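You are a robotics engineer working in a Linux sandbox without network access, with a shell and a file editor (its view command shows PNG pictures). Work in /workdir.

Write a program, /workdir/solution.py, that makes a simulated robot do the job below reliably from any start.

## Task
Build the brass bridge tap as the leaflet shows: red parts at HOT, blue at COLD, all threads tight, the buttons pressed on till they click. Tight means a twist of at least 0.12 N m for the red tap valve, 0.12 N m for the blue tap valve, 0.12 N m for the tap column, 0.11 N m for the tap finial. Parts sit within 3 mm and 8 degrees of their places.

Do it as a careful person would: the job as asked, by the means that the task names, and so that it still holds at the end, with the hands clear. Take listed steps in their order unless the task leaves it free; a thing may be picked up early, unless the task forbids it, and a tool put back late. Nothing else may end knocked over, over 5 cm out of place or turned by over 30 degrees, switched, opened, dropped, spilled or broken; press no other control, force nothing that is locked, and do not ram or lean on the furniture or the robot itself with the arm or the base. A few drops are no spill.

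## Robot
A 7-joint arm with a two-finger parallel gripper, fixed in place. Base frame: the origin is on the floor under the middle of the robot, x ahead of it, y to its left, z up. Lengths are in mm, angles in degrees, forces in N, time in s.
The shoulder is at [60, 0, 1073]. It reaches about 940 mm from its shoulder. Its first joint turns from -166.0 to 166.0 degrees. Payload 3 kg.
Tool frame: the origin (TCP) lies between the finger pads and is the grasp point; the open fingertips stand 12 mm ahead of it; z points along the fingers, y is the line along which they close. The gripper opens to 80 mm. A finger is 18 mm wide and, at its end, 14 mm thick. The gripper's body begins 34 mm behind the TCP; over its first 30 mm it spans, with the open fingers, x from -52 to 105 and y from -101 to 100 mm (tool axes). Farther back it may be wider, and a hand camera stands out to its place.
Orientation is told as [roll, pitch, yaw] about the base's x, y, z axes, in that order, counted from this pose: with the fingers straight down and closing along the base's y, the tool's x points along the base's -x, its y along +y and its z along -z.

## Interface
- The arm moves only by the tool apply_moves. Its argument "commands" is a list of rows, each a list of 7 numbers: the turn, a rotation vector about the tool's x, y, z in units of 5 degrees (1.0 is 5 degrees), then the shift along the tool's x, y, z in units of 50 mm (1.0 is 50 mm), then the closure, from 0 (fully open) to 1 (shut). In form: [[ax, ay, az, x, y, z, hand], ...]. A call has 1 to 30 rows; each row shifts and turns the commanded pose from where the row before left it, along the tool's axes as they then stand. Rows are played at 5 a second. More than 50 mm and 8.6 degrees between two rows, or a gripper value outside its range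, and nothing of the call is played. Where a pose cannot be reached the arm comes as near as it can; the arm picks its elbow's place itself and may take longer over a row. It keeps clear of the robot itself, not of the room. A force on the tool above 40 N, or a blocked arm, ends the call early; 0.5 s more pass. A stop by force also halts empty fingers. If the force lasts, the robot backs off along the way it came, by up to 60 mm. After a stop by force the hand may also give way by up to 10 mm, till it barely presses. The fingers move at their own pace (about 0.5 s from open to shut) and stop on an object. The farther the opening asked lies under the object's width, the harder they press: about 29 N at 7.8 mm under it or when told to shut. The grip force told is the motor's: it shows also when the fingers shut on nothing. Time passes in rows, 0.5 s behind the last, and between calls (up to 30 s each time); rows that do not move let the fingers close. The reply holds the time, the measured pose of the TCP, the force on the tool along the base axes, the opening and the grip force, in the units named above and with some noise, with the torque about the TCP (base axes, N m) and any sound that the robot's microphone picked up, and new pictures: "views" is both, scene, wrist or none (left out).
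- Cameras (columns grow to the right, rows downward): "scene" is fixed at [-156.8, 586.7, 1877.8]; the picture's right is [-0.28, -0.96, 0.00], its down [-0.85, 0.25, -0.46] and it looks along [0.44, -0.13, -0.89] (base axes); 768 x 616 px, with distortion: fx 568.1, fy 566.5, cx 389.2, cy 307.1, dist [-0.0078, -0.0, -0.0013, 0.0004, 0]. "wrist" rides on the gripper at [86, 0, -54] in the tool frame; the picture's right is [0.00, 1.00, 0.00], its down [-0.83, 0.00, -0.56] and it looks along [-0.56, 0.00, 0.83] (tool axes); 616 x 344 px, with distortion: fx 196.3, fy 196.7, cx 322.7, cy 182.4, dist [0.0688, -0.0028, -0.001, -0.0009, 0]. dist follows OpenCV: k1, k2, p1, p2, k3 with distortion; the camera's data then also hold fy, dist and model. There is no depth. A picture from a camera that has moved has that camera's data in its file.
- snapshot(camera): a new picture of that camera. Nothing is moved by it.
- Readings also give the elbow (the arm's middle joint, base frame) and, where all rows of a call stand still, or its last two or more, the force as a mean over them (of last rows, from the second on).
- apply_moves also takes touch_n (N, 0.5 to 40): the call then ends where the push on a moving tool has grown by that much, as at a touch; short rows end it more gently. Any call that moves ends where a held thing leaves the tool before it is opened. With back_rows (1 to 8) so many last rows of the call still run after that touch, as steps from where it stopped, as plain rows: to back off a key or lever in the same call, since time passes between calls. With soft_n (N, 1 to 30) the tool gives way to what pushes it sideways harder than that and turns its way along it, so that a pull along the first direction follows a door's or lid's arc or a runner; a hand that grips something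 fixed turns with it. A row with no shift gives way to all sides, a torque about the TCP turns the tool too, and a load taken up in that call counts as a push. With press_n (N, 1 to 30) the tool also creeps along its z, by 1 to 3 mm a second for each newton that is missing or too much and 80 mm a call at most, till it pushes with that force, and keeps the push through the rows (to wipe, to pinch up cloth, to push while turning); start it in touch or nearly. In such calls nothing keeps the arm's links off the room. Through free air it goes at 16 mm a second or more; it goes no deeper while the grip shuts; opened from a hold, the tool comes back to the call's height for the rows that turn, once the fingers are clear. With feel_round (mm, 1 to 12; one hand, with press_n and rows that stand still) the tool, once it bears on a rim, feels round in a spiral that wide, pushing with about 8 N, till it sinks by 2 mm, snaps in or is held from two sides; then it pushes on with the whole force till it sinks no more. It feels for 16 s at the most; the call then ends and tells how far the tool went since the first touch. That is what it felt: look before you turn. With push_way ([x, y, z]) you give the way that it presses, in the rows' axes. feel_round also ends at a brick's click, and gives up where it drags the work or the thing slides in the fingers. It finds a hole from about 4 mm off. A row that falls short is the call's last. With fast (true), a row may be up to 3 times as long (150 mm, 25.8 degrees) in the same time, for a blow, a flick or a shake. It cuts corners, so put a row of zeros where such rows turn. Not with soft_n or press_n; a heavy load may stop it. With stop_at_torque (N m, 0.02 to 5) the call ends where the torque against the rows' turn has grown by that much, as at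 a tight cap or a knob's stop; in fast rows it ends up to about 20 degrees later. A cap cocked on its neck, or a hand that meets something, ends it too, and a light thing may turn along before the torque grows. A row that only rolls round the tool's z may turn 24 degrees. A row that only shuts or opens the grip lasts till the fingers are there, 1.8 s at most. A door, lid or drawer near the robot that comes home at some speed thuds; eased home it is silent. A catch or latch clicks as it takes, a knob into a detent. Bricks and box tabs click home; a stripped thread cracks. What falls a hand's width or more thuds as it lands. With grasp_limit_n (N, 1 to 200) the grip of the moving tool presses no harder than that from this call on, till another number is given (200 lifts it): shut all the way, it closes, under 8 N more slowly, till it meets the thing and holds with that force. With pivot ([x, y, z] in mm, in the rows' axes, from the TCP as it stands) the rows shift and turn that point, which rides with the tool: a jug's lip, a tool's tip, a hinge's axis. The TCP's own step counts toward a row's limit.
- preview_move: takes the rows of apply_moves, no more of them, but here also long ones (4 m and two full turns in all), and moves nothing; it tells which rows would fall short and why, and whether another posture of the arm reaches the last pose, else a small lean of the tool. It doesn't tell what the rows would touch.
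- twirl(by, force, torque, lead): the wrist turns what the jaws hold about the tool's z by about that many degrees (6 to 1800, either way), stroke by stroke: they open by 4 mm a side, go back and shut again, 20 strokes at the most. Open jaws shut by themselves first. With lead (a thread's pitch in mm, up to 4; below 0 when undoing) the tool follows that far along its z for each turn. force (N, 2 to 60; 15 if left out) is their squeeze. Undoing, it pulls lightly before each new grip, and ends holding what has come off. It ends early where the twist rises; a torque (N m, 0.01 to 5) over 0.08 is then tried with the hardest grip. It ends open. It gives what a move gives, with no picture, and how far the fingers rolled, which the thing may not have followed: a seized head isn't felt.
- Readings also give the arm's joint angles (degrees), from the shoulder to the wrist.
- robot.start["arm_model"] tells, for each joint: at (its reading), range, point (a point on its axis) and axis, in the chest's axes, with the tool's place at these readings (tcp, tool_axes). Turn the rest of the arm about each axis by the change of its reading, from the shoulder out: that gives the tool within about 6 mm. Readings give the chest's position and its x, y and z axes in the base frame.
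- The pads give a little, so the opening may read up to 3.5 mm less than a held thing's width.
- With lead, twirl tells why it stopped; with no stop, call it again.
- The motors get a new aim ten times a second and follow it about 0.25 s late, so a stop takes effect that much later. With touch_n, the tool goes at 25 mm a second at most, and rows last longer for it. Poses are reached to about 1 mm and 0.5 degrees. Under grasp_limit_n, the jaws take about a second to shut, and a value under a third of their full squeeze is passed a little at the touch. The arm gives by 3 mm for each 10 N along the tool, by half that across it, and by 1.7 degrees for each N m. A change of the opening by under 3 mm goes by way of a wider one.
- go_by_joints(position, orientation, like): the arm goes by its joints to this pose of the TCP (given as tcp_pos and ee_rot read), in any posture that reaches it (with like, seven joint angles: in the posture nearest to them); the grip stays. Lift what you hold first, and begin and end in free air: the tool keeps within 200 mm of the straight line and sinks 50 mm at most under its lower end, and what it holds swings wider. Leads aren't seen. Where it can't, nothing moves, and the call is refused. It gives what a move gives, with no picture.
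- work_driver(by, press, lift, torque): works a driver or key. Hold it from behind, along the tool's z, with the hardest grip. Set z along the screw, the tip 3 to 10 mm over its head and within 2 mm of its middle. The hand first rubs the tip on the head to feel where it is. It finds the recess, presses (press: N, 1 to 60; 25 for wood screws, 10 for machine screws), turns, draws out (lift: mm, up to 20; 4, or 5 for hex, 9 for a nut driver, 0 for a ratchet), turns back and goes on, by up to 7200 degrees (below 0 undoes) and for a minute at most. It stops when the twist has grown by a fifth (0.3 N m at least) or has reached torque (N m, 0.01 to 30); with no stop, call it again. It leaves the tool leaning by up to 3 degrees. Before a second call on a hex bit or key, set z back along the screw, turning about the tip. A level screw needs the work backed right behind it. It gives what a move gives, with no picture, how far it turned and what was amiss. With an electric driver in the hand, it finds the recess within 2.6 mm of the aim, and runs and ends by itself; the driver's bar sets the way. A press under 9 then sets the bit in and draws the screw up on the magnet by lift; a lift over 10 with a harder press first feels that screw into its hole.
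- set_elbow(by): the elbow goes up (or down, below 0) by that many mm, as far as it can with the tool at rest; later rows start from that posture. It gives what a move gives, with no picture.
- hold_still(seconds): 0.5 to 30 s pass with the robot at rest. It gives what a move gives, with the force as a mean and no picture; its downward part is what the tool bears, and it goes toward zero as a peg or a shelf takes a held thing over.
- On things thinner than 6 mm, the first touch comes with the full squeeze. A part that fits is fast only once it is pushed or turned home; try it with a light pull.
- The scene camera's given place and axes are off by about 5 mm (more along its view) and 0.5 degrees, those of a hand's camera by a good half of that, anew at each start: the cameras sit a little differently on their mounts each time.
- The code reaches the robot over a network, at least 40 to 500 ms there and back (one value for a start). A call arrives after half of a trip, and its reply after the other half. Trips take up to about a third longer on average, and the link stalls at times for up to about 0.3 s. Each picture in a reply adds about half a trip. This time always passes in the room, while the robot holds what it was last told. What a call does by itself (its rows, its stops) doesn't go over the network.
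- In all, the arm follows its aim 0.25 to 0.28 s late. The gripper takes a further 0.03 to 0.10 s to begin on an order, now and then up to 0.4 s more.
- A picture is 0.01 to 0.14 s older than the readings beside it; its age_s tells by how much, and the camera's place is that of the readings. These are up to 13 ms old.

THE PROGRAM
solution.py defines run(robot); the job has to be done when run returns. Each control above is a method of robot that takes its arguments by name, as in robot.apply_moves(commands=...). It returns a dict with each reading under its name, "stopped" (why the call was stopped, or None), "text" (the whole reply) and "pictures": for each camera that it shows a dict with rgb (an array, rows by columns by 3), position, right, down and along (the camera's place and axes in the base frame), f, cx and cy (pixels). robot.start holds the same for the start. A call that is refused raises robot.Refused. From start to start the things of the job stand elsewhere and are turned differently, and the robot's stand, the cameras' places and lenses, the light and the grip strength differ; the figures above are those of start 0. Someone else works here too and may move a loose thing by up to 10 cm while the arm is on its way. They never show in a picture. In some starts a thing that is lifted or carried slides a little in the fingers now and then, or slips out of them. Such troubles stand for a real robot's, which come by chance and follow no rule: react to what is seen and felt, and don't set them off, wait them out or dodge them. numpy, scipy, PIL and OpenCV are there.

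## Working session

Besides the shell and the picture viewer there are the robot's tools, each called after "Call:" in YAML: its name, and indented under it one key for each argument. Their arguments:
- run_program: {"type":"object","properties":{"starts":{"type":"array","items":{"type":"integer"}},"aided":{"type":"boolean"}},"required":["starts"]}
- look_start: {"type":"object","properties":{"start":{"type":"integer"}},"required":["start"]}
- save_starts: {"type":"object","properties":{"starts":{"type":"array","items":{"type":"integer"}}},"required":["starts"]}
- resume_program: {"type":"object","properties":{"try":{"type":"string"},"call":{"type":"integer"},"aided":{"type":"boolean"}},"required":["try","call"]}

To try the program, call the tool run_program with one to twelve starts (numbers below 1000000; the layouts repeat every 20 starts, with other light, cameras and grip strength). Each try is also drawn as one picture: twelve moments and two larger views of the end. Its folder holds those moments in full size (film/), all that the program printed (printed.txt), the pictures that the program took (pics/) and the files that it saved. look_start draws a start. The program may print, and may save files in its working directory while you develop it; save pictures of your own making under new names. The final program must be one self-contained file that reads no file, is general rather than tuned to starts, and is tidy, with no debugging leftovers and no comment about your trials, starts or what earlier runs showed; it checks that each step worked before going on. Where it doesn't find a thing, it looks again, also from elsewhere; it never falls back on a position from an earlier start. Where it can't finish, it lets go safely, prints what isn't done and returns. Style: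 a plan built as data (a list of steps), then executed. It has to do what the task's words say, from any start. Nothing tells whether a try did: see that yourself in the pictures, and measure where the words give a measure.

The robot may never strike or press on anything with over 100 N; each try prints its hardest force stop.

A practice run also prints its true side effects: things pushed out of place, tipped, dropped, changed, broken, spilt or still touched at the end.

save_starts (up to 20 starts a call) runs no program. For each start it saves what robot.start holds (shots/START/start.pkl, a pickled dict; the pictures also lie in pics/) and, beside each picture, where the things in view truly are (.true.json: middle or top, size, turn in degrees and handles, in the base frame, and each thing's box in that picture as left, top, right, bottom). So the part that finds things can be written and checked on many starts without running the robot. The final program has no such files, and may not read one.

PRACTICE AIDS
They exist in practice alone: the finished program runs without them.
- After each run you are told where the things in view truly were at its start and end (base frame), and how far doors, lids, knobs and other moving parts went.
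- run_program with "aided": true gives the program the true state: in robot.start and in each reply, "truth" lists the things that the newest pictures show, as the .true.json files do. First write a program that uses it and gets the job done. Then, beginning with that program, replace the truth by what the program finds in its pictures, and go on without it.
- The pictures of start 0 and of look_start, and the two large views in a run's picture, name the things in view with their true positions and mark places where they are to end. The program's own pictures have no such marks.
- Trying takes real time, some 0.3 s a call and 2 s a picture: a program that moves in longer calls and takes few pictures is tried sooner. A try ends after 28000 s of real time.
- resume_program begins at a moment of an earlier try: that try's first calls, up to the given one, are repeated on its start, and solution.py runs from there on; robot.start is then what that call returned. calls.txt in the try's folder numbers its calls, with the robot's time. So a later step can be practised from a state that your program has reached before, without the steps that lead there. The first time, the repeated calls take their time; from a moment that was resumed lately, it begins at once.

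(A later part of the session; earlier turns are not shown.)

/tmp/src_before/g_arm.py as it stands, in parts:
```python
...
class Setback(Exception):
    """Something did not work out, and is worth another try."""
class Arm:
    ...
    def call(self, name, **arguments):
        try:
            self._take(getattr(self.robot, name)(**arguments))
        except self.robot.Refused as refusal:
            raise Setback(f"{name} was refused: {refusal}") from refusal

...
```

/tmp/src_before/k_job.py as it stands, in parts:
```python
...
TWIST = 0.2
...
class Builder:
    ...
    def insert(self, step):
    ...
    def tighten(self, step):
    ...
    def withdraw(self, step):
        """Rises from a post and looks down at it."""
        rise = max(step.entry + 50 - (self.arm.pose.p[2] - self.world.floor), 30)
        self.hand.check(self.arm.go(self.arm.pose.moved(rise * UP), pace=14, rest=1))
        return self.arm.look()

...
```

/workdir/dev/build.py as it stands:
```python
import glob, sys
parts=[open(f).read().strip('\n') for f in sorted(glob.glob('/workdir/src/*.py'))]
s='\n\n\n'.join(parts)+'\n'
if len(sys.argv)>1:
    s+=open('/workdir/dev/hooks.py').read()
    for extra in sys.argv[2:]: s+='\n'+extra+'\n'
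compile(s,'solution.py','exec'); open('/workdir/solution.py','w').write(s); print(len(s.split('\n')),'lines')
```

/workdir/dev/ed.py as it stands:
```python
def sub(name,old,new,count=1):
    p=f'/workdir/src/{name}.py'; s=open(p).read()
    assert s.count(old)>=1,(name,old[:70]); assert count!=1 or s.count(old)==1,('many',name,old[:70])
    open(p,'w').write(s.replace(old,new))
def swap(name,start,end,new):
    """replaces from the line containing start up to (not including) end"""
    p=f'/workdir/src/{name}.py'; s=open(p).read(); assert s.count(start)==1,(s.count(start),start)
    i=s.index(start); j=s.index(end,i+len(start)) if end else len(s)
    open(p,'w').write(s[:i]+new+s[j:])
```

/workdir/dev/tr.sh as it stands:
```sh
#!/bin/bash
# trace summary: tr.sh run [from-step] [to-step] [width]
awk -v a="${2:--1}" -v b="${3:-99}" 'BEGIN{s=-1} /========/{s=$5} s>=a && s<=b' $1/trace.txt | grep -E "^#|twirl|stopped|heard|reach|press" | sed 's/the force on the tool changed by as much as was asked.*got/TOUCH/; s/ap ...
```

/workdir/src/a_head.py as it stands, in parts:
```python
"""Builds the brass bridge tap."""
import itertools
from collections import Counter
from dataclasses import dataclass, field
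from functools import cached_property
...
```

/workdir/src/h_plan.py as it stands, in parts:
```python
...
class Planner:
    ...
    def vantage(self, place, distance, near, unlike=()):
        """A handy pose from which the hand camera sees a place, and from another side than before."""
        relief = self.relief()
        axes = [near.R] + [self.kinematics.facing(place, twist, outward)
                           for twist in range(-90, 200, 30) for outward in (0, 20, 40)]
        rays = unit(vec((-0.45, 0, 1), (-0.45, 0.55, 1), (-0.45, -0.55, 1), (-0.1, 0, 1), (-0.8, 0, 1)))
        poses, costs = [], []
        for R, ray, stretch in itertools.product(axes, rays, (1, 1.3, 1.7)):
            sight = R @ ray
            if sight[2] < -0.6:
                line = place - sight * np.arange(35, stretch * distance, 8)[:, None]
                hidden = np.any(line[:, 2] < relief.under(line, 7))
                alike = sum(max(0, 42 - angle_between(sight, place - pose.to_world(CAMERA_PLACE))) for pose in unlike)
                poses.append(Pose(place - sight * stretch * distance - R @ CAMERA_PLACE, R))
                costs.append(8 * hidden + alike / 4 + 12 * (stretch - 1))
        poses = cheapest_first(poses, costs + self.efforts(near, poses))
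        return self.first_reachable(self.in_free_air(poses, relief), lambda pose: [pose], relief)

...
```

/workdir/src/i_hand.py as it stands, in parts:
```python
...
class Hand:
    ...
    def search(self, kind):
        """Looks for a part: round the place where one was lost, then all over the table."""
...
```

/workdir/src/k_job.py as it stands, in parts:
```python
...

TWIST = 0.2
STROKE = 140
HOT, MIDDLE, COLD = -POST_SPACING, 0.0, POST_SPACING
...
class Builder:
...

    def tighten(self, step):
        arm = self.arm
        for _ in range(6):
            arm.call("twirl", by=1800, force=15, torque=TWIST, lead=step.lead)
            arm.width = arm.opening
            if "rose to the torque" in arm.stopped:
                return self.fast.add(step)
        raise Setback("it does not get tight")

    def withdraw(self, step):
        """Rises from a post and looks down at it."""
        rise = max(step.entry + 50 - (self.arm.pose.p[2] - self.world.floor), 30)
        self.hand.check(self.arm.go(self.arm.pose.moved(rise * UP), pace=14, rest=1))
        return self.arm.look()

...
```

```bash
cd /workdir; ls runs | tail -20; grep -h "twirl" runs/013_start*/trace.txt | cut -c1-330 | head -40
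```

```text
008_start18
008_start38
009_start38
010_start38
011_start20
011_start21
011_start23
011_start24
011_start25
011_start26
011_start27
011_start28
011_start30
011_start31
012_start29
012_start38
013_start40
013_start42
013_start49
013_start54
117 twirl by=1800 force=15 torqu=0.2 lead=2.0 t=333.6 p=[419.2,630.9,1016.1] r=[-0.2,0.9,60.4] F=[-0.1,0.3,0.5] T=[0.03,0.02,0.0] w=33.4 g=0.1 mean force: [-0.12, 0.05, -0.05] fingers rolled: 1065.0 strokes: 8 stopped: the twist at the wrist rose to the torque asked for
309 twirl by=1800 force=15 torqu=0.2 lead=2.0 t=810.4 p=[569.1,549.5,1015.9] r=[3.4,2.3,59.6] F=[0.5,-0.3,-0.4] T=[-0.01,0.01,0.02] w=33.6 g=0.0 mean force: [0.09, 0.01, -0.06] fingers rolled: 1075.0 strokes: 8 stopped: the twist at the wrist rose to the torque asked for
459 twirl by=1800 force=15 torqu=0.2 lead=2.0 t=1143.7 p=[493.2,588.1,1085.5] r=[0.0,0.9,-49.7] F=[-0.4,-0.1,-0.1] T=[-0.02,0.0,-0.02] w=21.7 g=0.1 mean force: [-0.06, -0.11, 0.07] fingers rolled: 1040.0 strokes: 7
460 twirl by=1800 force=15 torqu=0.2 lead=2.0 t=1209.5 p=[489.6,591.7,1087.0] r=[0.1,0.2,-50.1] F=[0.5,-0.4,-0.6] T=[0.05,-0.04,0.01] w=21.7 g=0.0 mean force: [-0.05, 0.21, 0.12] fingers rolled: 900.0 strokes: 6
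461 twirl by=1800 force=15 torqu=0.2 lead=2.0 t=1235.0 p=[495.9,587.8,1087.2] r=[0.0,0.0,-2.5] F=[0.5,1.0,-0.6] T=[0.02,0.01,0.03] w=21.7 g=0.1 mean force: [0.0, -0.03, -0.16] fingers rolled: 134.0 strokes: 3 stopped: it turns too hard, or the strokes slip, at about 0.19 N m
462 twirl by=1800 force=15 torqu=0.2 lead=2.0 t=1302.4 p=[494.1,587.0,1090.5] r=[0.0,-0.7,-43.0] F=[-0.6,0.9,0.2] T=[-0.02,-0.03,0.0] w=21.7 g=0.0 mean force: [0.13, -0.34, -0.09] fingers rolled: 940.0 strokes: 6
463 twirl by=1800 force=15 torqu=0.2 lead=2.0 t=1366.7 p=[493.2,587.6,1091.9] r=[-0.1,-0.9,-44.0] F=[0.0,0.3,1.2] T=[0.01,0.01,0.01] w=21.7 g=0.0 mean force: [-0.01, -0.06, -0.06] fingers rolled: 900.0 strokes: 6
464 twirl by=1800 force=15 torqu=0.2 lead=2.0 t=1431.9 p=[497.3,584.0,1092.9] r=[-0.1,-0.7,-44.6] F=[-0.3,-0.2,-0.3] T=[0.0,0.01,0.02] w=21.7 g=0.1 mean force: [0.16, -0.38, -0.11] fingers rolled: 900.0 strokes: 6
476 twirl by=1800 force=15 torqu=0.2 lead=2.0 t=1514.4 p=[494.6,586.8,1086.2] r=[0.1,-0.5,-44.8] F=[1.1,1.1,0.5] T=[-0.01,0.02,0.02] w=21.6 g=0.1 mean force: [-0.16, -0.07, 0.27] fingers rolled: 900.0 strokes: 6
477 twirl by=1800 force=15 torqu=0.2 lead=2.0 t=1581.7 p=[496.1,585.3,1088.2] r=[-0.1,-0.2,-45.5] F=[0.6,-0.2,0.2] T=[-0.03,0.03,0.02] w=21.6 g=0.1 mean force: [-0.2, -0.2, -0.44] fingers rolled: 900.0 strokes: 6
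478 twirl by=1800 force=15 torqu=0.2 lead=2.0 t=1608.5 p=[491.7,588.5,1089.2] r=[0.0,0.1,-2.3] F=[-0.7,-0.2,0.5] T=[-0.01,-0.02,-0.05] w=21.5 g=0.1 mean force: [0.06, 0.0, 0.04] fingers rolled: 149.0 strokes: 3 stopped: the twist at the wrist rose to the torque asked for
118 twirl by=1800 force=15 torqu=0.2 lead=2.0 t=312.2 p=[233.1,578.0,1014.2] r=[0.3,0.2,-22.5] F=[0.0,0.0,0.3] T=[0.01,-0.05,0.02] w=34.3 g=0.1 mean force: [-0.07, 0.01, -0.36] fingers rolled: 1030.0 strokes: 7
119 twirl by=1800 force=15 torqu=0.2 lead=2.0 t=334.3 p=[232.9,578.1,1014.5] r=[-0.2,0.1,173.5] F=[-0.8,0.2,-0.3] T=[0.03,-0.03,0.02] w=34.3 g=0.0 mean force: [-0.27, 0.12, -0.04] fingers rolled: 31.0 strokes: 2 stopped: the twist at the wrist rose to the torque asked for
138 twirl by=1800 force=15 torqu=0.2 lead=2.0 t=431.9 p=[360.7,465.5,1011.7] r=[0.2,-0.1,17.6] F=[-0.1,0.6,0.1] T=[-0.03,-0.02,-0.03] w=34.8 g=0.0 mean force: [-0.07, -0.01, -0.03] fingers rolled: 1031.0 strokes: 8 stopped: the twist at the wrist rose to the torque asked for
282 twirl by=1800 force=15 torqu=0.2 lead=2.0 t=760.9 p=[296.5,521.5,1085.4] r=[0.6,-0.3,-27.1] F=[0.3,0.3,0.0] T=[0.02,-0.04,0.03] w=21.9 g=0.1 mean force: [0.14, -0.06, -0.03] fingers rolled: 1020.0 strokes: 7
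283 twirl by=1800 force=15 torqu=0.2 lead=2.0 t=804.0 p=[297.0,521.7,1085.5] r=[0.0,-0.6,57.0] F=[1.2,0.6,0.3] T=[0.0,0.03,0.02] w=21.2 g=0.0 mean force: [0.09, 0.02, 0.0] fingers rolled: 270.0 strokes: 5 stopped: the twist at the wrist rose to the torque asked for
107 twirl by=1800 force=15 torqu=0.2 lead=2.0 t=322.5 p=[320.2,587.4,1014.9] r=[1.4,3.7,-67.0] F=[-1.5,0.4,-0.3] T=[0.0,0.02,0.01] w=33.4 g=0.1 mean force: [0.14, 0.01, 0.19] fingers rolled: 1060.0 strokes: 7
108 twirl by=1800 force=15 torqu=0.2 lead=2.0 t=343.1 p=[320.5,587.0,1014.7] r=[-0.5,-3.6,100.4] F=[-0.4,-0.5,-0.2] T=[0.01,0.03,0.01] w=34.3 g=0.0 mean force: [0.01, 0.31, -0.09] fingers rolled: 2.0 strokes: 2 stopped: the twist at the wrist rose to the torque asked for
127 twirl by=1800 force=15 torqu=0.2 lead=2.0 t=440.2 p=[447.0,472.1,1014.5] r=[0.2,0.3,-102.0] F=[-0.5,0.4,-0.1] T=[-0.01,-0.01,-0.01] w=34.8 g=0.0 mean force: [0.38, -0.52, 0.01] fingers rolled: 670.0 strokes: 9
128 twirl by=1800 force=15 torqu=0.2 lead=2.0 t=484.3 p=[446.4,472.8,1012.3] r=[0.0,0.0,92.3] F=[0.4,0.7,-0.2] T=[-0.02,0.02,-0.03] w=34.8 g=0.1 mean force: [-0.17, -0.21, -0.07] fingers rolled: 395.0 strokes: 5 stopped: the twist at the wrist rose to the torque asked for
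287 twirl by=1800 force=15 torqu=0.2 lead=2.0 t=837.1 p=[383.5,529.7,1085.1] r=[0.6,0.2,-49.1] F=[0.7,0.0,-0.8] T=[0.01,0.02,0.0] w=21.8 g=0.0 mean force: [0.11, -0.06, 0.17] fingers rolled: 1040.0 strokes: 7
288 twirl by=1800 force=15 torqu=0.2 lead=2.0 t=903.3 p=[383.7,529.8,1086.6] r=[0.3,-0.2,-39.2] F=[-0.5,0.7,0.2] T=[0.0,0.02,0.0] w=21.9 g=0.1 mean force: [-0.02, -0.04, -0.18] fingers rolled: 890.0 strokes: 6
289 twirl by=1800 force=15 torqu=0.2 lead=2.0 t=930.2 p=[385.1,529.2,1087.4] r=[0.0,-0.5,6.7] F=[-0.7,0.6,0.8] T=[-0.02,0.01,0.0] w=21.5 g=0.0 mean force: [0.03, 0.19, 0.11] fingers rolled: 157.0 strokes: 3 stopped: the twist at the wrist rose to the torque asked for
142 twirl by=1800 force=15 torqu=0.2 lead=2.0 t=403.0 p=[384.8,576.6,1014.2] r=[-0.9,0.1,-69.9] F=[0.4,0.7,-0.1] T=[0.01,-0.02,-0.01] w=33.3 g=0.1 mean force: [-0.15, -0.08, -0.06] fingers rolled: 1060.0 strokes: 7
143 twirl by=1800 force=15 torqu=0.2 lead=2.0 t=423.7 p=[384.7,576.8,1013.8] r=[0.5,0.2,91.9] F=[-0.2,0.5,-0.2] T=[-0.04,0.01,-0.02] w=34.6 g=0.2 mean force: [-0.01, -0.16, -0.32] fingers rolled: 11.0 strokes: 2 stopped: the twist at the wrist rose to the torque asked for
159 twirl by=1800 force=15 torqu=0.2 lead=2.0 t=515.5 p=[506.0,458.0,1014.2] r=[-0.1,0.7,-64.2] F=[0.7,-1.1,-0.7] T=[-0.02,0.0,0.03] w=33.5 g=0.0 mean force: [-0.04, -0.16, -0.21] fingers rolled: 1040.0 strokes: 7
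160 twirl by=1800 force=15 torqu=0.2 lead=2.0 t=537.1 p=[506.1,458.0,1013.9] r=[0.3,-0.1,78.1] F=[0.4,-1.0,0.9] T=[-0.02,-0.01,0.01] w=34.5 g=0.0 mean force: [-0.05, 0.18, 0.27] fingers rolled: 21.0 strokes: 2 stopped: the twist at the wrist rose to the torque asked for
298 twirl by=1800 force=15 torqu=0.2 lead=2.0 t=867.7 p=[445.3,517.1,1085.4] r=[-0.1,0.4,-40.7] F=[-1.1,0.2,0.1] T=[0.0,0.0,0.02] w=21.9 g=0.1 mean force: [0.19, -0.06, 0.08] fingers rolled: 1030.0 strokes: 7
299 twirl by=1800 force=15 torqu=0.2 lead=2.0 t=933.3 p=[443.1,516.5,1086.6] r=[0.2,0.1,-40.8] F=[-0.7,0.6,-0.5] T=[0.03,-0.01,0.02] w=21.9 g=0.1 mean force: [0.24, 1.65, -0.11] fingers rolled: 900.0 strokes: 6
300 twirl by=1800 force=15 torqu=0.2 lead=2.0 t=999.1 p=[441.7,519.6,1088.5] r=[0.0,-0.7,-41.1] F=[0.3,0.2,0.6] T=[0.01,0.02,0.0] w=21.9 g=0.1 mean force: [0.48, -0.4, -0.02] fingers rolled: 900.0 strokes: 6
301 twirl by=1800 force=15 torqu=0.2 lead=2.0 t=1066.6 p=[444.8,517.4,1090.3] r=[-0.1,-0.5,-42.2] F=[0.2,0.5,-0.1] T=[0.01,-0.03,0.02] w=21.9 g=0.1 mean force: [0.25, -0.07, -0.13] fingers rolled: 900.0 strokes: 6
302 twirl by=1800 force=15 torqu=0.2 lead=2.0 t=1132.3 p=[447.2,517.0,1091.2] r=[-0.1,-0.1,-43.1] F=[0.0,-0.7,-0.4] T=[-0.01,0.02,-0.01] w=21.9 g=0.1 mean force: [-0.16, -1.09, -0.14] fingers rolled: 900.0 strokes: 6
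303 twirl by=1800 force=15 torqu=0.2 lead=2.0 t=1198.2 p=[444.7,518.1,1093.5] r=[0.0,-0.1,-44.3] F=[0.0,-0.5,0.2] T=[0.04,0.0,-0.02] w=21.9 g=0.1 mean force: [-0.13, 0.16, 0.01] fingers rolled: 900.0 strokes: 6
315 twirl by=1800 force=15 torqu=0.2 lead=2.0 t=1281.5 p=[444.3,517.1,1086.0] r=[0.0,0.3,-44.0] F=[0.2,0.5,-0.1] T=[-0.02,-0.01,0.01] w=22.0 g=0.1 mean force: [0.11, 0.83, -0.09] fingers rolled: 900.0 strokes: 6
316 twirl by=1800 force=15 torqu=0.2 lead=2.0 t=1349.1 p=[443.0,518.3,1088.9] r=[0.0,0.1,-44.5] F=[-0.8,0.1,0.3] T=[0.01,-0.03,0.0] w=22.0 g=0.1 mean force: [0.09, 0.62, 0.05] fingers rolled: 900.0 strokes: 6
317 twirl by=1800 force=15 torqu=0.2 lead=2.0 t=1416.0 p=[445.2,517.3,1090.8] r=[0.0,-0.1,-45.8] F=[0.2,0.5,-0.2] T=[0.01,0.03,-0.02] w=21.8 g=0.1 mean force: [-0.02, -0.01, -0.1] fingers rolled: 900.0 strokes: 6
318 twirl by=1800 force=15 torqu=0.2 lead=2.0 t=1482.3 p=[446.5,516.7,1092.3] r=[0.0,-0.5,-46.6] F=[-0.7,-0.3,-1.2] T=[-0.02,0.0,0.02] w=21.8 g=0.1 mean force: [-0.3, -0.08, 0.04] fingers rolled: 900.0 strokes: 6
319 twirl by=1800 force=15 torqu=0.2 lead=2.0 t=1518.8 p=[446.0,517.6,1092.4] r=[0.0,0.2,39.6] F=[-0.3,-0.1,0.3] T=[-0.01,0.0,-0.01] w=21.7 g=0.1 mean force: [0.19, 0.02, 0.18] fingers rolled: 272.0 strokes: 4 stopped: the twist at the wrist rose to the torque asked for
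```

```bash
cd /workdir; cat > tmp/e1.py <<'EOF'
import sys; sys.path.insert(0,'dev')
from ed import *
sub('h_plan','(-0.1, 0, 1), (-0.8, 0, 1)','(-0.27, 0, 1), (-0.8, 0, 1)')
sub('a_head','import itertools\n','import itertools\nimport re\n')
sub('k_job','TWIST = 0.2\n','TWIST, LEAST_TWIST = 0.2, 0.145\n')
swap('k_job','    def tighten(self, step):','    def withdraw(','''    def tighten(self, step):
        """Screws a part home; a thin one is squeezed harder, and may let the fingers slip a little early."""
        arm = self.arm
        for _ in range(6):
            arm.call("twirl", by=1800, force=round(400 / step.kind.grips[0].width), torque=TWIST, lead=step.lead)
            arm.width = arm.opening
            slipped_at = re.search(r"at about (\\d+\\.\\d+)", arm.stopped)
            if "rose to the torque" in arm.stopped or slipped_at and float(slipped_at[1]) > LEAST_TWIST:
                return self.fast.add(step)
        raise Setback("it does not get tight")

''')
EOF
python tmp/e1.py; python dev/build.py dev
```

```text
2357 lines
```

Call:
run_program:
  starts: [42,54,38]
  aided: true

```text
start 42: the program ran to its end; ended at 2074 s after 811 calls; force stops 0; side effects: none; picture: runs/014_start42/film.png
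truly, at the start (base frame, mm): bridge tap body middle [298.0, 523.0, 949.0], turned -41.0 degrees; valve seat middle [223.0, 779.0, 910.0], turned -58.0 degrees; valve cover middle [387.0, 265.0, 929.0], turned -83.0 degrees; cross handle middle [477.0, 233.0, 924.0], turned -30.0 degrees; valve seat middle [142.0, 838.0, 910.0], turned 96.0 degrees; valve cover middle [518.0, 487.0, 917.0], turned 10.0 degrees; cross handle middle [557.0, 80.0, 912.0], turned 164.0 degrees; spout seal middle [432.0, 306.0, 920.0], turned -133.0 degrees; swan spout middle [551.0, 330.0, 948.0], turned 48.0 degrees; spout seal middle [675.0, 264.0, 916.0], turned -114.0 degrees; red tap valve middle [183.0, 456.0, 933.0], turned -125.0 degrees; red tap button middle [121.0, 723.0, 930.0], turned -29.0 degrees; blue tap valve middle [315.0, 333.0, 933.0], turned 179.0 degrees; blue tap button middle [72.0, 591.0, 930.0], turned -83.0 degrees; tap column middle [-14.0, 753.0, 968.0], turned 77.0 degrees; tap finial middle [343.0, 663.0, 921.0], turned 139.0 degrees
truly, at the end (base frame, mm): bridge tap body middle [297.0, 522.0, 949.0], turned -41.0 degrees; valve cover middle [233.0, 579.0, 1007.0], turned -27.0 degrees; cross handle middle [234.0, 578.0, 1029.0], turned -41.0 degrees; valve cover middle [361.0, 466.0, 1007.0], turned 44.0 degrees; cross handle middle [361.0, 466.0, 1029.0], turned -131.0 degrees; spout seal middle [298.0, 522.0, 1054.0], turned -154.0 degrees; swan spout middle [246.0, 476.0, 1093.0], turned -48.0 degrees; spout seal middle [298.0, 522.0, 1100.0], turned -71.0 degrees; red tap button middle [233.0, 578.0, 1045.0], turned -36.0 degrees; blue tap button middle [361.0, 466.0, 1045.0], turned -93.0 degrees; tap column middle [297.0, 522.0, 1050.0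], turned -177.0 degrees; tap finial middle [297.0, 522.0, 1122.0], turned 46.0 degrees
handle at COLD: no handle is to be seen
handle at COLD: no handle is to be seen
handle at COLD: no handle is to be seen
handle at COLD: no handle is to be seen
handle at COLD: no handle is to be seen
handle at COLD: no handle is to be seen
handle at COLD: no handle is to be seen
handle at COLD: no handle is to be seen
handle at COLD: no handle is to be seen
handle at COLD: no handle is to be seen
Giving up: the handle at COLD does not come right
Not done: handle at COLD, red button at HOT, spout at the middle post

start 54: the program ran to its end; ended at 2150 s after 846 calls; force stops 0; side effects: none; picture: runs/014_start54/film.png
truly, at the start (base frame, mm): bridge tap body middle [445.0, 517.0, 949.0], turned -44.0 degrees; valve seat middle [443.0, 665.0, 910.0], turned 124.0 degrees; valve cover middle [443.0, 374.0, 917.0], turned -121.0 degrees; cross handle middle [607.0, 312.0, 924.0], turned 69.0 degrees; valve seat middle [347.0, 763.0, 910.0], turned 60.0 degrees; valve cover middle [617.0, 122.0, 917.0], turned -138.0 degrees; cross handle middle [684.0, 226.0, 924.0], turned -53.0 degrees; spout seal middle [631.0, 188.0, 920.0], turned 104.0 degrees; swan spout middle [783.0, 429.0, 929.0], turned 18.0 degrees; spout seal middle [539.0, 361.0, 920.0], turned -107.0 degrees; red tap valve middle [393.0, 403.0, 933.0], turned 63.0 degrees; red tap button middle [420.0, 713.0, 912.0], turned 36.0 degrees; blue tap valve middle [342.0, 442.0, 933.0], turned 42.0 degrees; blue tap button middle [293.0, 629.0, 912.0], turned 30.0 degrees; tap column middle [284.0, 519.0, 968.0], turned -16.0 degrees; tap finial middle [251.0, 569.0, 921.0], turned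 148.0 degrees
truly, at the end (base frame, mm): bridge tap body middle [444.0, 517.0, 949.0], turned -44.0 degrees; valve cover middle [505.0, 458.0, 1007.0], turned -99.0 degrees; cross handle middle [505.0, 458.0, 1029.0], turned 46.0 degrees; valve cover middle [383.0, 576.0, 1007.0], turned -47.0 degrees; cross handle middle [384.0, 576.0, 1029.0], turned 45.0 degrees; spout seal middle [444.0, 517.0, 1101.0], turned -152.0 degrees; swan spout middle [397.0, 466.0, 1091.0], turned -43.0 degrees; spout seal middle [444.0, 517.0, 1054.0], turned -126.0 degrees; red tap button middle [383.0, 576.0, 1045.0], turned -73.0 degrees; blue tap button middle [505.0, 458.0, 1045.0], turned 33.0 degrees; tap column middle [444.0, 517.0, 1050.0], turned 88.0 degrees; tap finial middle [244.0, 574.0, 921.0], turned 156.0 degrees
seat at HOT: there is no way to grasp the blue button
blue valve at COLD: the blue valve slipped out of the fingers
spout at the middle post: it does not go onto its post
seal at the middle post: no seal is to be seen
seal at the middle post: no seal is to be seen
seal at the middle post: no seal is to be seen
seal at the middle post: no seal is to be seen
seal at the middle post: no seal is to be seen
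seal at the middle post: no seal is to be seen
seal at the middle post: no seal is to be seen
seal at the middle post: no seal is to be seen
seal at the middle post: no seal is to be seen
Giving up: the seal at the middle post does not come right
Not done: seal at the middle post, finial at the middle post

start 38: the program ran to its end; ended at 1814 s after 803 calls; force stops 1, the hardest at 40 N; side effects: none; picture: runs/014_start38/film.png
truly, at the start (base frame, mm): bridge tap body middle [678.0, 108.0, 949.0], turned 94.0 degrees; valve seat middle [533.0, 160.0, 910.0], turned 84.0 degrees; valve cover middle [521.0, -344.0, 917.0], turned -2.0 degrees; cross handle middle [478.0, 65.0, 912.0], turned -123.0 degrees; valve seat middle [685.0, 415.0, 910.0], turned -177.0 degrees; valve cover middle [694.0, -121.0, 917.0], turned -150.0 degrees; cross handle middle [461.0, -233.0, 924.0], turned -18.0 degrees; spout seal middle [454.0, -97.0, 920.0], turned -148.0 degrees; swan spout middle [606.0, -162.0, 948.0], turned 1.0 degrees; spout seal middle [442.0, -166.0, 920.0], turned 112.0 degrees; red tap valve middle [709.0, 335.0, 933.0], turned -18.0 degrees; red tap button middle [665.0, 342.0, 912.0], turned -12.0 degrees; blue tap valve middle [449.0, 506.0, 933.0], turned -90.0 degrees; blue tap button middle [587.0, 363.0, 930.0], turned 87.0 degrees; tap column middle [522.0, 502.0, 968.0], turned 125.0 degrees; tap finial middle [514.0, 232.0, 921.0], turned -78.0 degrees
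truly, at the end (base frame, mm): bridge tap body middle [678.0, 108.0, 949.0], turned 94.0 degrees; valve cover middle [684.0, 23.0, 1007.0], turned -15.0 degrees; cross handle middle [684.0, 23.0, 1029.0], turned -86.0 degrees; valve cover middle [672.0, 193.0, 1007.0], turned -176.0 degrees; cross handle middle [671.0, 193.0, 1029.0], turned 94.0 degrees; spout seal middle [677.0, 108.0, 1054.0], turned -76.0 degrees; swan spout middle [747.0, 113.0, 1100.0], turned 94.0 degrees; spout seal middle [677.0, 108.0, 1063.0], turned -174.0 degrees; red tap button middle [684.0, 23.0, 1045.0], turned 16.0 degrees; blue tap button middle [671.0, 193.0, 1045.0], turned 93.0 degrees; tap column middle [678.0, 108.0, 1050.0], turned -166.0 degrees; tap finial middle [514.0, 232.0, 921.0], turned -78.0 degrees
seal at the middle post: no seal is to be seen
seal at the middle post: no seal is to be seen
seal at the middle post: no seal is to be seen
seal at the middle post: no seal is to be seen
seal at the middle post: no seal is to be seen
seal at the middle post: no seal is to be seen
seal at the middle post: no seal is to be seen
seal at the middle post: no seal is to be seen
seal at the middle post: no seal is to be seen
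seal at the middle post: no seal is to be seen
Giving up: the seal at the middle post does not come right
Not done: seal at the middle post, finial at the middle post
```

```bash
cd /workdir; bash dev/tr.sh runs/014_start38 10 13 190 | grep -v "track_tap True" | head -70
```

```text
# > carry_out ======== 10 column at the middle post t=616.7 cpu=153
# < inspect column c=[523.1,502.3,968.1] tilt=0 m=0.44 err=[1.1,0.3,0.1] truetilt=0 cpu=3.3
# > pick column cost=0.0 open=26.2 lean=0
# < pick held p=[0.1,0.,99.4] tilt=[0.,0.,0.] w=12.9
# < measure_held held p=[0.1,0.,98.9] tilt=[-0.,0.,0.]
268 n=6 touch=5 t=646.8 p=[677.7,108.2,1090.5] F=[-0.3,-0.3,-2.7] T=[-0.04,-0.01,0.02] w=12.6 g=21.6 stopped in row 5: TOUCH
# < lower True foot=87.5
269 twirl by=1800 force=33 torqu=0.2 lead=2.0 t=707.5 p=[677.7,108.3,1085.1] F=[0.5,0.4,0.0] T=[-0.03,0.0,0.01] w=21.8 g=0.0  fingers rolled: 1040.0 strokes: 7
270 twirl by=1800 force=33 torqu=0.2 lead=2.0 t=754.1 p=[678.3,108.4,1086.8] F=[-0.7,-0.5,-0.8] T=[0.0,0.01,0.01] w=21.8 g=0.0  fingers rolled: 425.0 strokes: 5 stopped: the twist at the wri
# < gauge column at the middle post dz=-0.3 yaw=0.0 tilt=0 views=1
# > carry_out ======== 11 seal at the middle post t=755.7 cpu=160
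# < inspect seal c=[455.3,-97.2,919.5] tilt=3 m=0.37 err=[1.3,-0.2,-0.5] truetilt=0 cpu=1.7
# > pick seal cost=3.9 open=41.6 lean=3
# < pick held p=[-0.4,-0.,14.2] tilt=[0.,0.,0.] w=26.6
# < measure_held held p=[-0.4,-0.,13.9] tilt=[0.,0.,0.]
# < lower True foot=166.3
# < gauge seal at the middle post None views=1
# < gauge seal at the middle post None views=2 cpu=1.7
# < inspect seal c=[443.7,-166.1,920.4] tilt=0 m=0.32 err=[1.7,-0.1,0.4] truetilt=0 cpu=1.9
# > pick seal cost=3.4 open=41.6 lean=0
# < pick held p=[0.2,0.,14.] tilt=[0.,0.,0.] w=26.3
# < measure_held held p=[0.2,0.,14.2] tilt=[0.,0.,0.]
# < track_tap False p=[678.5,108.4,904.1] yaw=94.13
# > find_tap 
# < measure_held held p=[0.2,-0.,14.2] tilt=[0.,0.,0.]
319 n=20 touch=5 t=841.1 p=[679.3,108.5,1117.6] F=[-0.7,0.1,0.7] T=[-0.03,-0.03,-0.01] w=26.3 g=22.2 stopped in row 9: TOUCH
320 n=10 press=5 feel_=3 t=847.7 p=[678.2,108.2,1080.2] F=[0.3,0.7,0.0] T=[-0.02,-0.01,0.0] w=26.3 g=21.7  the tool went since the first touch: [-1.0, -0.1, -36.7] stopped in row 10: it sank
# < lower True foot=161.9
# < gauge seal at the middle post None views=1
# < gauge seal at the middle post dz=7.9 yaw=0.0 tilt=0 views=2
# > carry_out ======== 12 spout at the middle post t=858.4 cpu=181
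# < inspect spout c=[607.,-161.7,946.5] tilt=5 m=0.48 err=[1.,0.3,-1.5] truetilt=4 cpu=5.2
# > pick spout cost=0.0 open=29 lean=5
# < pick held p=[70.6,0.,37.4] tilt=[0.,0.,0.] w=15.7
# < measure_held held p=[69.7,0.,37.5] tilt=[-0.,-0.4,0.] cpu=2.3
346 n=28 touch=5 t=899.9 p=[747.7,114.0,1105.3] F=[0.6,-0.8,-1.0] T=[0.0,-0.07,0.02] w=15.7 g=22.3 stopped in row 24: TOUCH
347 n=10 press=5 feel_=3 t=917.1 p=[749.0,110.8,1102.9] F=[2.2,1.0,-1.4] T=[0.03,-0.14,-0.07] w=15.7 g=21.8  the tool went since the first touch: [1.4, -3.3, -1.6]
# < lower True foot=162.2
# < gauge spout at the middle post None views=1 cpu=1.3
# < gauge spout at the middle post dz=11.1 yaw=-0.1 tilt=0 views=2 cpu=2.2
# > retake spout at the middle post
361 n=8 touch=5 t=940.9 p=[748.5,113.1,1106.1] F=[-0.5,-0.2,0.8] T=[0.04,-0.05,0.01] w=15.8 g=22.1 stopped in row 3: TOUCH
362 n=10 press=5 feel_=3 t=958.1 p=[749.0,108.7,1105.3] F=[-0.2,0.8,4.2] T=[-0.01,-0.01,-0.02] w=15.8 g=21.5  the tool went since the first touch: [0.7, -4.6, -0.6]
# < lower True foot=163.0
# < gauge spout at the middle post dz=-0.3 yaw=-6.0 tilt=0 views=1 cpu=1.1
# < gauge spout at the middle post dz=0.5 yaw=-5.8 tilt=0 views=2 cpu=2.2
# > retake spout at the middle post
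375 n=4 touch=5 t=981.0 p=[747.7,113.4,1096.0] F=[0.8,-0.1,0.2] T=[-0.04,0.0,0.02] w=15.4 g=22.1 stopped in row 4: TOUCH
# < lower True foot=154.6
# < gauge spout at the middle post dz=-0.3 yaw=-0.1 tilt=0 views=1 cpu=1.0
# > carry_out ======== 13 seal at the middle post t=984.3 cpu=204
# > search seal
# PRINT seal at the middle post: no seal is to be seen
# > search seal
# PRINT seal at the middle post: no seal is to be seen
# > search seal
# PRINT seal at the middle post: no seal is to be seen
# > search seal
# PRINT seal at the middle post: no seal is to be seen
# > search seal
# PRINT seal at the middle post: no seal is to be seen
# > search seal
# PRINT seal at the middle post: no seal is to be seen
# > search seal
# PRINT seal at the middle post: no seal is to be seen
# > search seal
# PRINT seal at the middle post: no seal is to be seen
# > search seal
# PRINT seal at the middle post: no seal is to be seen
# > search seal
```

```bash
cd /workdir; bash dev/tr.sh runs/014_start54 12 13 190 | grep -v "track_tap True" | head -70
```

```text
# > carry_out ======== 12 spout at the middle post t=1068.8 cpu=268
# < inspect spout c=[783.6,430.5,927.2] tilt=10 m=0.33 err=[0.6,1.5,-1.8] truetilt=10 cpu=4.0
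# > shift spout
# > pick spout cost=3.0 open=29 lean=15
# < pick held p=[-39.7,5.4,19.4] tilt=[-15.1,-8.9,0.] w=15.0
# > put_down 
# < measure_held held p=[-41.4,5.4,17.1] tilt=[-15.1,-10.,0.] cpu=1.4
376 n=9 touch=2.5 t=1098.5 p=[624.2,335.2,936.9] F=[-0.6,-0.6,-0.1] T=[0.04,-0.01,0.0] w=15.0 g=40.0 stopped in row 9: TOUCH
# < put_down spout c=[621.5,303.2,940.6] tilt=10 m=0.50 err=[0.5,2.2,-0.4] truetilt=10 cpu=2.1
# < inspect spout c=[620.2,303.6,936.9] tilt=10 m=0.26 err=[-0.8,2.6,-4.1] truetilt=10 cpu=9.6
# > pick spout cost=12.0 open=29 lean=10
# < pick held p=[-69.8,0.,37.1] tilt=[0.,0.,0.] w=15.5
# < measure_held held p=[-72.9,0.,34.4] tilt=[0.,-0.1,0.] cpu=1.3
392 n=27 touch=5 t=1136.2 p=[394.5,464.9,1136.1] F=[-0.1,-0.9,-1.3] T=[0.0,0.05,0.01] w=15.5 g=39.8 stopped in row 10: TOUCH
393 n=10 press=5 feel_=3 t=1141.0 p=[395.5,466.1,1116.0] F=[0.4,0.6,-0.5] T=[-0.1,0.08,0.02] w=15.5 g=40.3  the tool went since the first touch: [0.7, 0.9, -18.3] stopped in row 10: it sank 
# < lower False foot=180.1
# < measure_held held p=[-72.9,0.,34.6] tilt=[0.,-0.1,0.] cpu=1.5
398 n=27 touch=5 t=1152.9 p=[395.2,466.8,1124.2] F=[0.5,1.2,-2.3] T=[-0.04,0.03,0.02] w=15.5 g=40.2 stopped in row 14: TOUCH
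399 n=10 press=5 feel_=3 t=1161.6 p=[396.6,465.8,1109.8] F=[3.2,3.2,-2.0] T=[-0.14,0.05,0.03] w=15.5 g=40.9  the tool went since the first touch: [1.4, -1.1, -2.2] stopped in row 10: it sank
# < lower False foot=171.7
# < measure_held held p=[-73.2,0.,31.8] tilt=[0.,-0.3,0.] cpu=1.5
405 n=28 touch=5 t=1175.6 p=[395.1,466.5,1116.2] F=[1.2,3.7,-1.3] T=[-0.02,0.04,0.11] w=15.5 g=39.8 stopped in row 16: TOUCH
406 n=10 press=5 feel_=3 t=1183.4 p=[393.5,467.6,1113.6] F=[2.7,4.1,-1.4] T=[-0.15,0.11,0.05] w=15.5 g=39.6  the tool went since the first touch: [-1.7, 1.1, -2.0] stopped in row 10: it sank
# < lower False foot=178.1
# PRINT spout at the middle post: it does not go onto its post
# > put_down 
# < measure_held held p=[-70.9,0.,30.4] tilt=[0.,-2.9,0.] cpu=1.2
411 n=9 touch=2.5 t=1196.0 p=[620.1,303.1,941.8] F=[-0.4,-0.3,-1.9] T=[0.06,0.04,-0.02] w=15.5 g=39.7 stopped in row 9: TOUCH
# < put_down spout c=[620.6,302.7,942.] tilt=10 m=0.50 err=[0.6,-1.3,1.] truetilt=10 cpu=2.0
# < gauge spout at the middle post None views=2 cpu=1.7
# < inspect spout c=[620.3,304.1,939.9] tilt=10 m=0.40 err=[0.3,0.1,-1.1] truetilt=10 cpu=10.4
# > pick spout cost=0.0 open=29 lean=10
# < pick held p=[69.5,0.,38.] tilt=[0.,0.,0.] w=15.3
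# < measure_held held p=[71.2,0.,36.8] tilt=[0.,1.9,0.] cpu=1.6
431 n=28 touch=5 t=1251.2 p=[395.5,467.5,1101.2] F=[0.4,0.8,-4.5] T=[-0.04,0.06,-0.01] w=15.3 g=40.3 stopped in row 25: TOUCH
432 n=10 press=5 feel_=3 t=1260.9 p=[396.8,464.7,1093.6] F=[2.0,3.6,-2.1] T=[-0.06,0.05,0.05] w=15.2 g=39.6  the tool went since the first touch: [1.4, -3.2, -3.2] stopped in row 10: it sank
# < lower True foot=152.2
# < gauge spout at the middle post None views=1 cpu=1.3
# < gauge spout at the middle post dz=1.4 yaw=0.0 tilt=0 views=2 cpu=3.2
# > carry_out ======== 13 seal at the middle post t=1271.5 cpu=318
# < inspect seal c=[631.1,187.1,920.2] tilt=0 m=0.26 err=[0.1,-0.9,0.2] truetilt=0 cpu=2.6
# > pick seal cost=3.4 open=41.6 lean=0
# < pick held p=[0.2,0.,15.] tilt=[0.,0.,0.] w=26.0
# < measure_held held p=[0.2,0.,14.2] tilt=[0.,0.,0.]
453 n=13 touch=5 t=1307.0 p=[444.6,517.3,1111.4] F=[0.2,-0.9,1.9] T=[0.01,-0.04,0.02] w=26.0 g=40.4 stopped in row 12: TOUCH
454 n=10 press=5 feel_=3 t=1315.7 p=[444.5,517.3,1111.3] F=[-0.7,-0.2,1.5] T=[0.02,-0.01,0.0] w=26.0 g=40.2  the tool went since the first touch: [-0.2, 0.1, 0.3] stopped in row 10: it sank 
# < lower True foot=193.2
# < gauge seal at the middle post None views=1
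# < gauge seal at the middle post None views=2 cpu=1.2
# > search seal
# PRINT seal at the middle post: no seal is to be seen
# > search seal
# PRINT seal at the middle post: no seal is to be seen
# > search seal
# PRINT seal at the middle post: no seal is to be seen
# > search seal
# PRINT seal at the middle post: no seal is to be seen
# > search seal
# PRINT seal at the middle post: no seal is to be seen
# > search seal
# PRINT seal at the middle post: no seal is to be seen
# > search seal
# PRINT seal at the middle post: no seal is to be seen
# > search seal
# PRINT seal at the middle post: no seal is to be seen
# > search seal
# PRINT seal at the middle post: no seal is to be seen
# PRINT Giving up: the seal at the middle post does not come right
# PRINT Not done: seal at the middle post, finial at the middle post
# end cpu 517.316256035 MB 335
```

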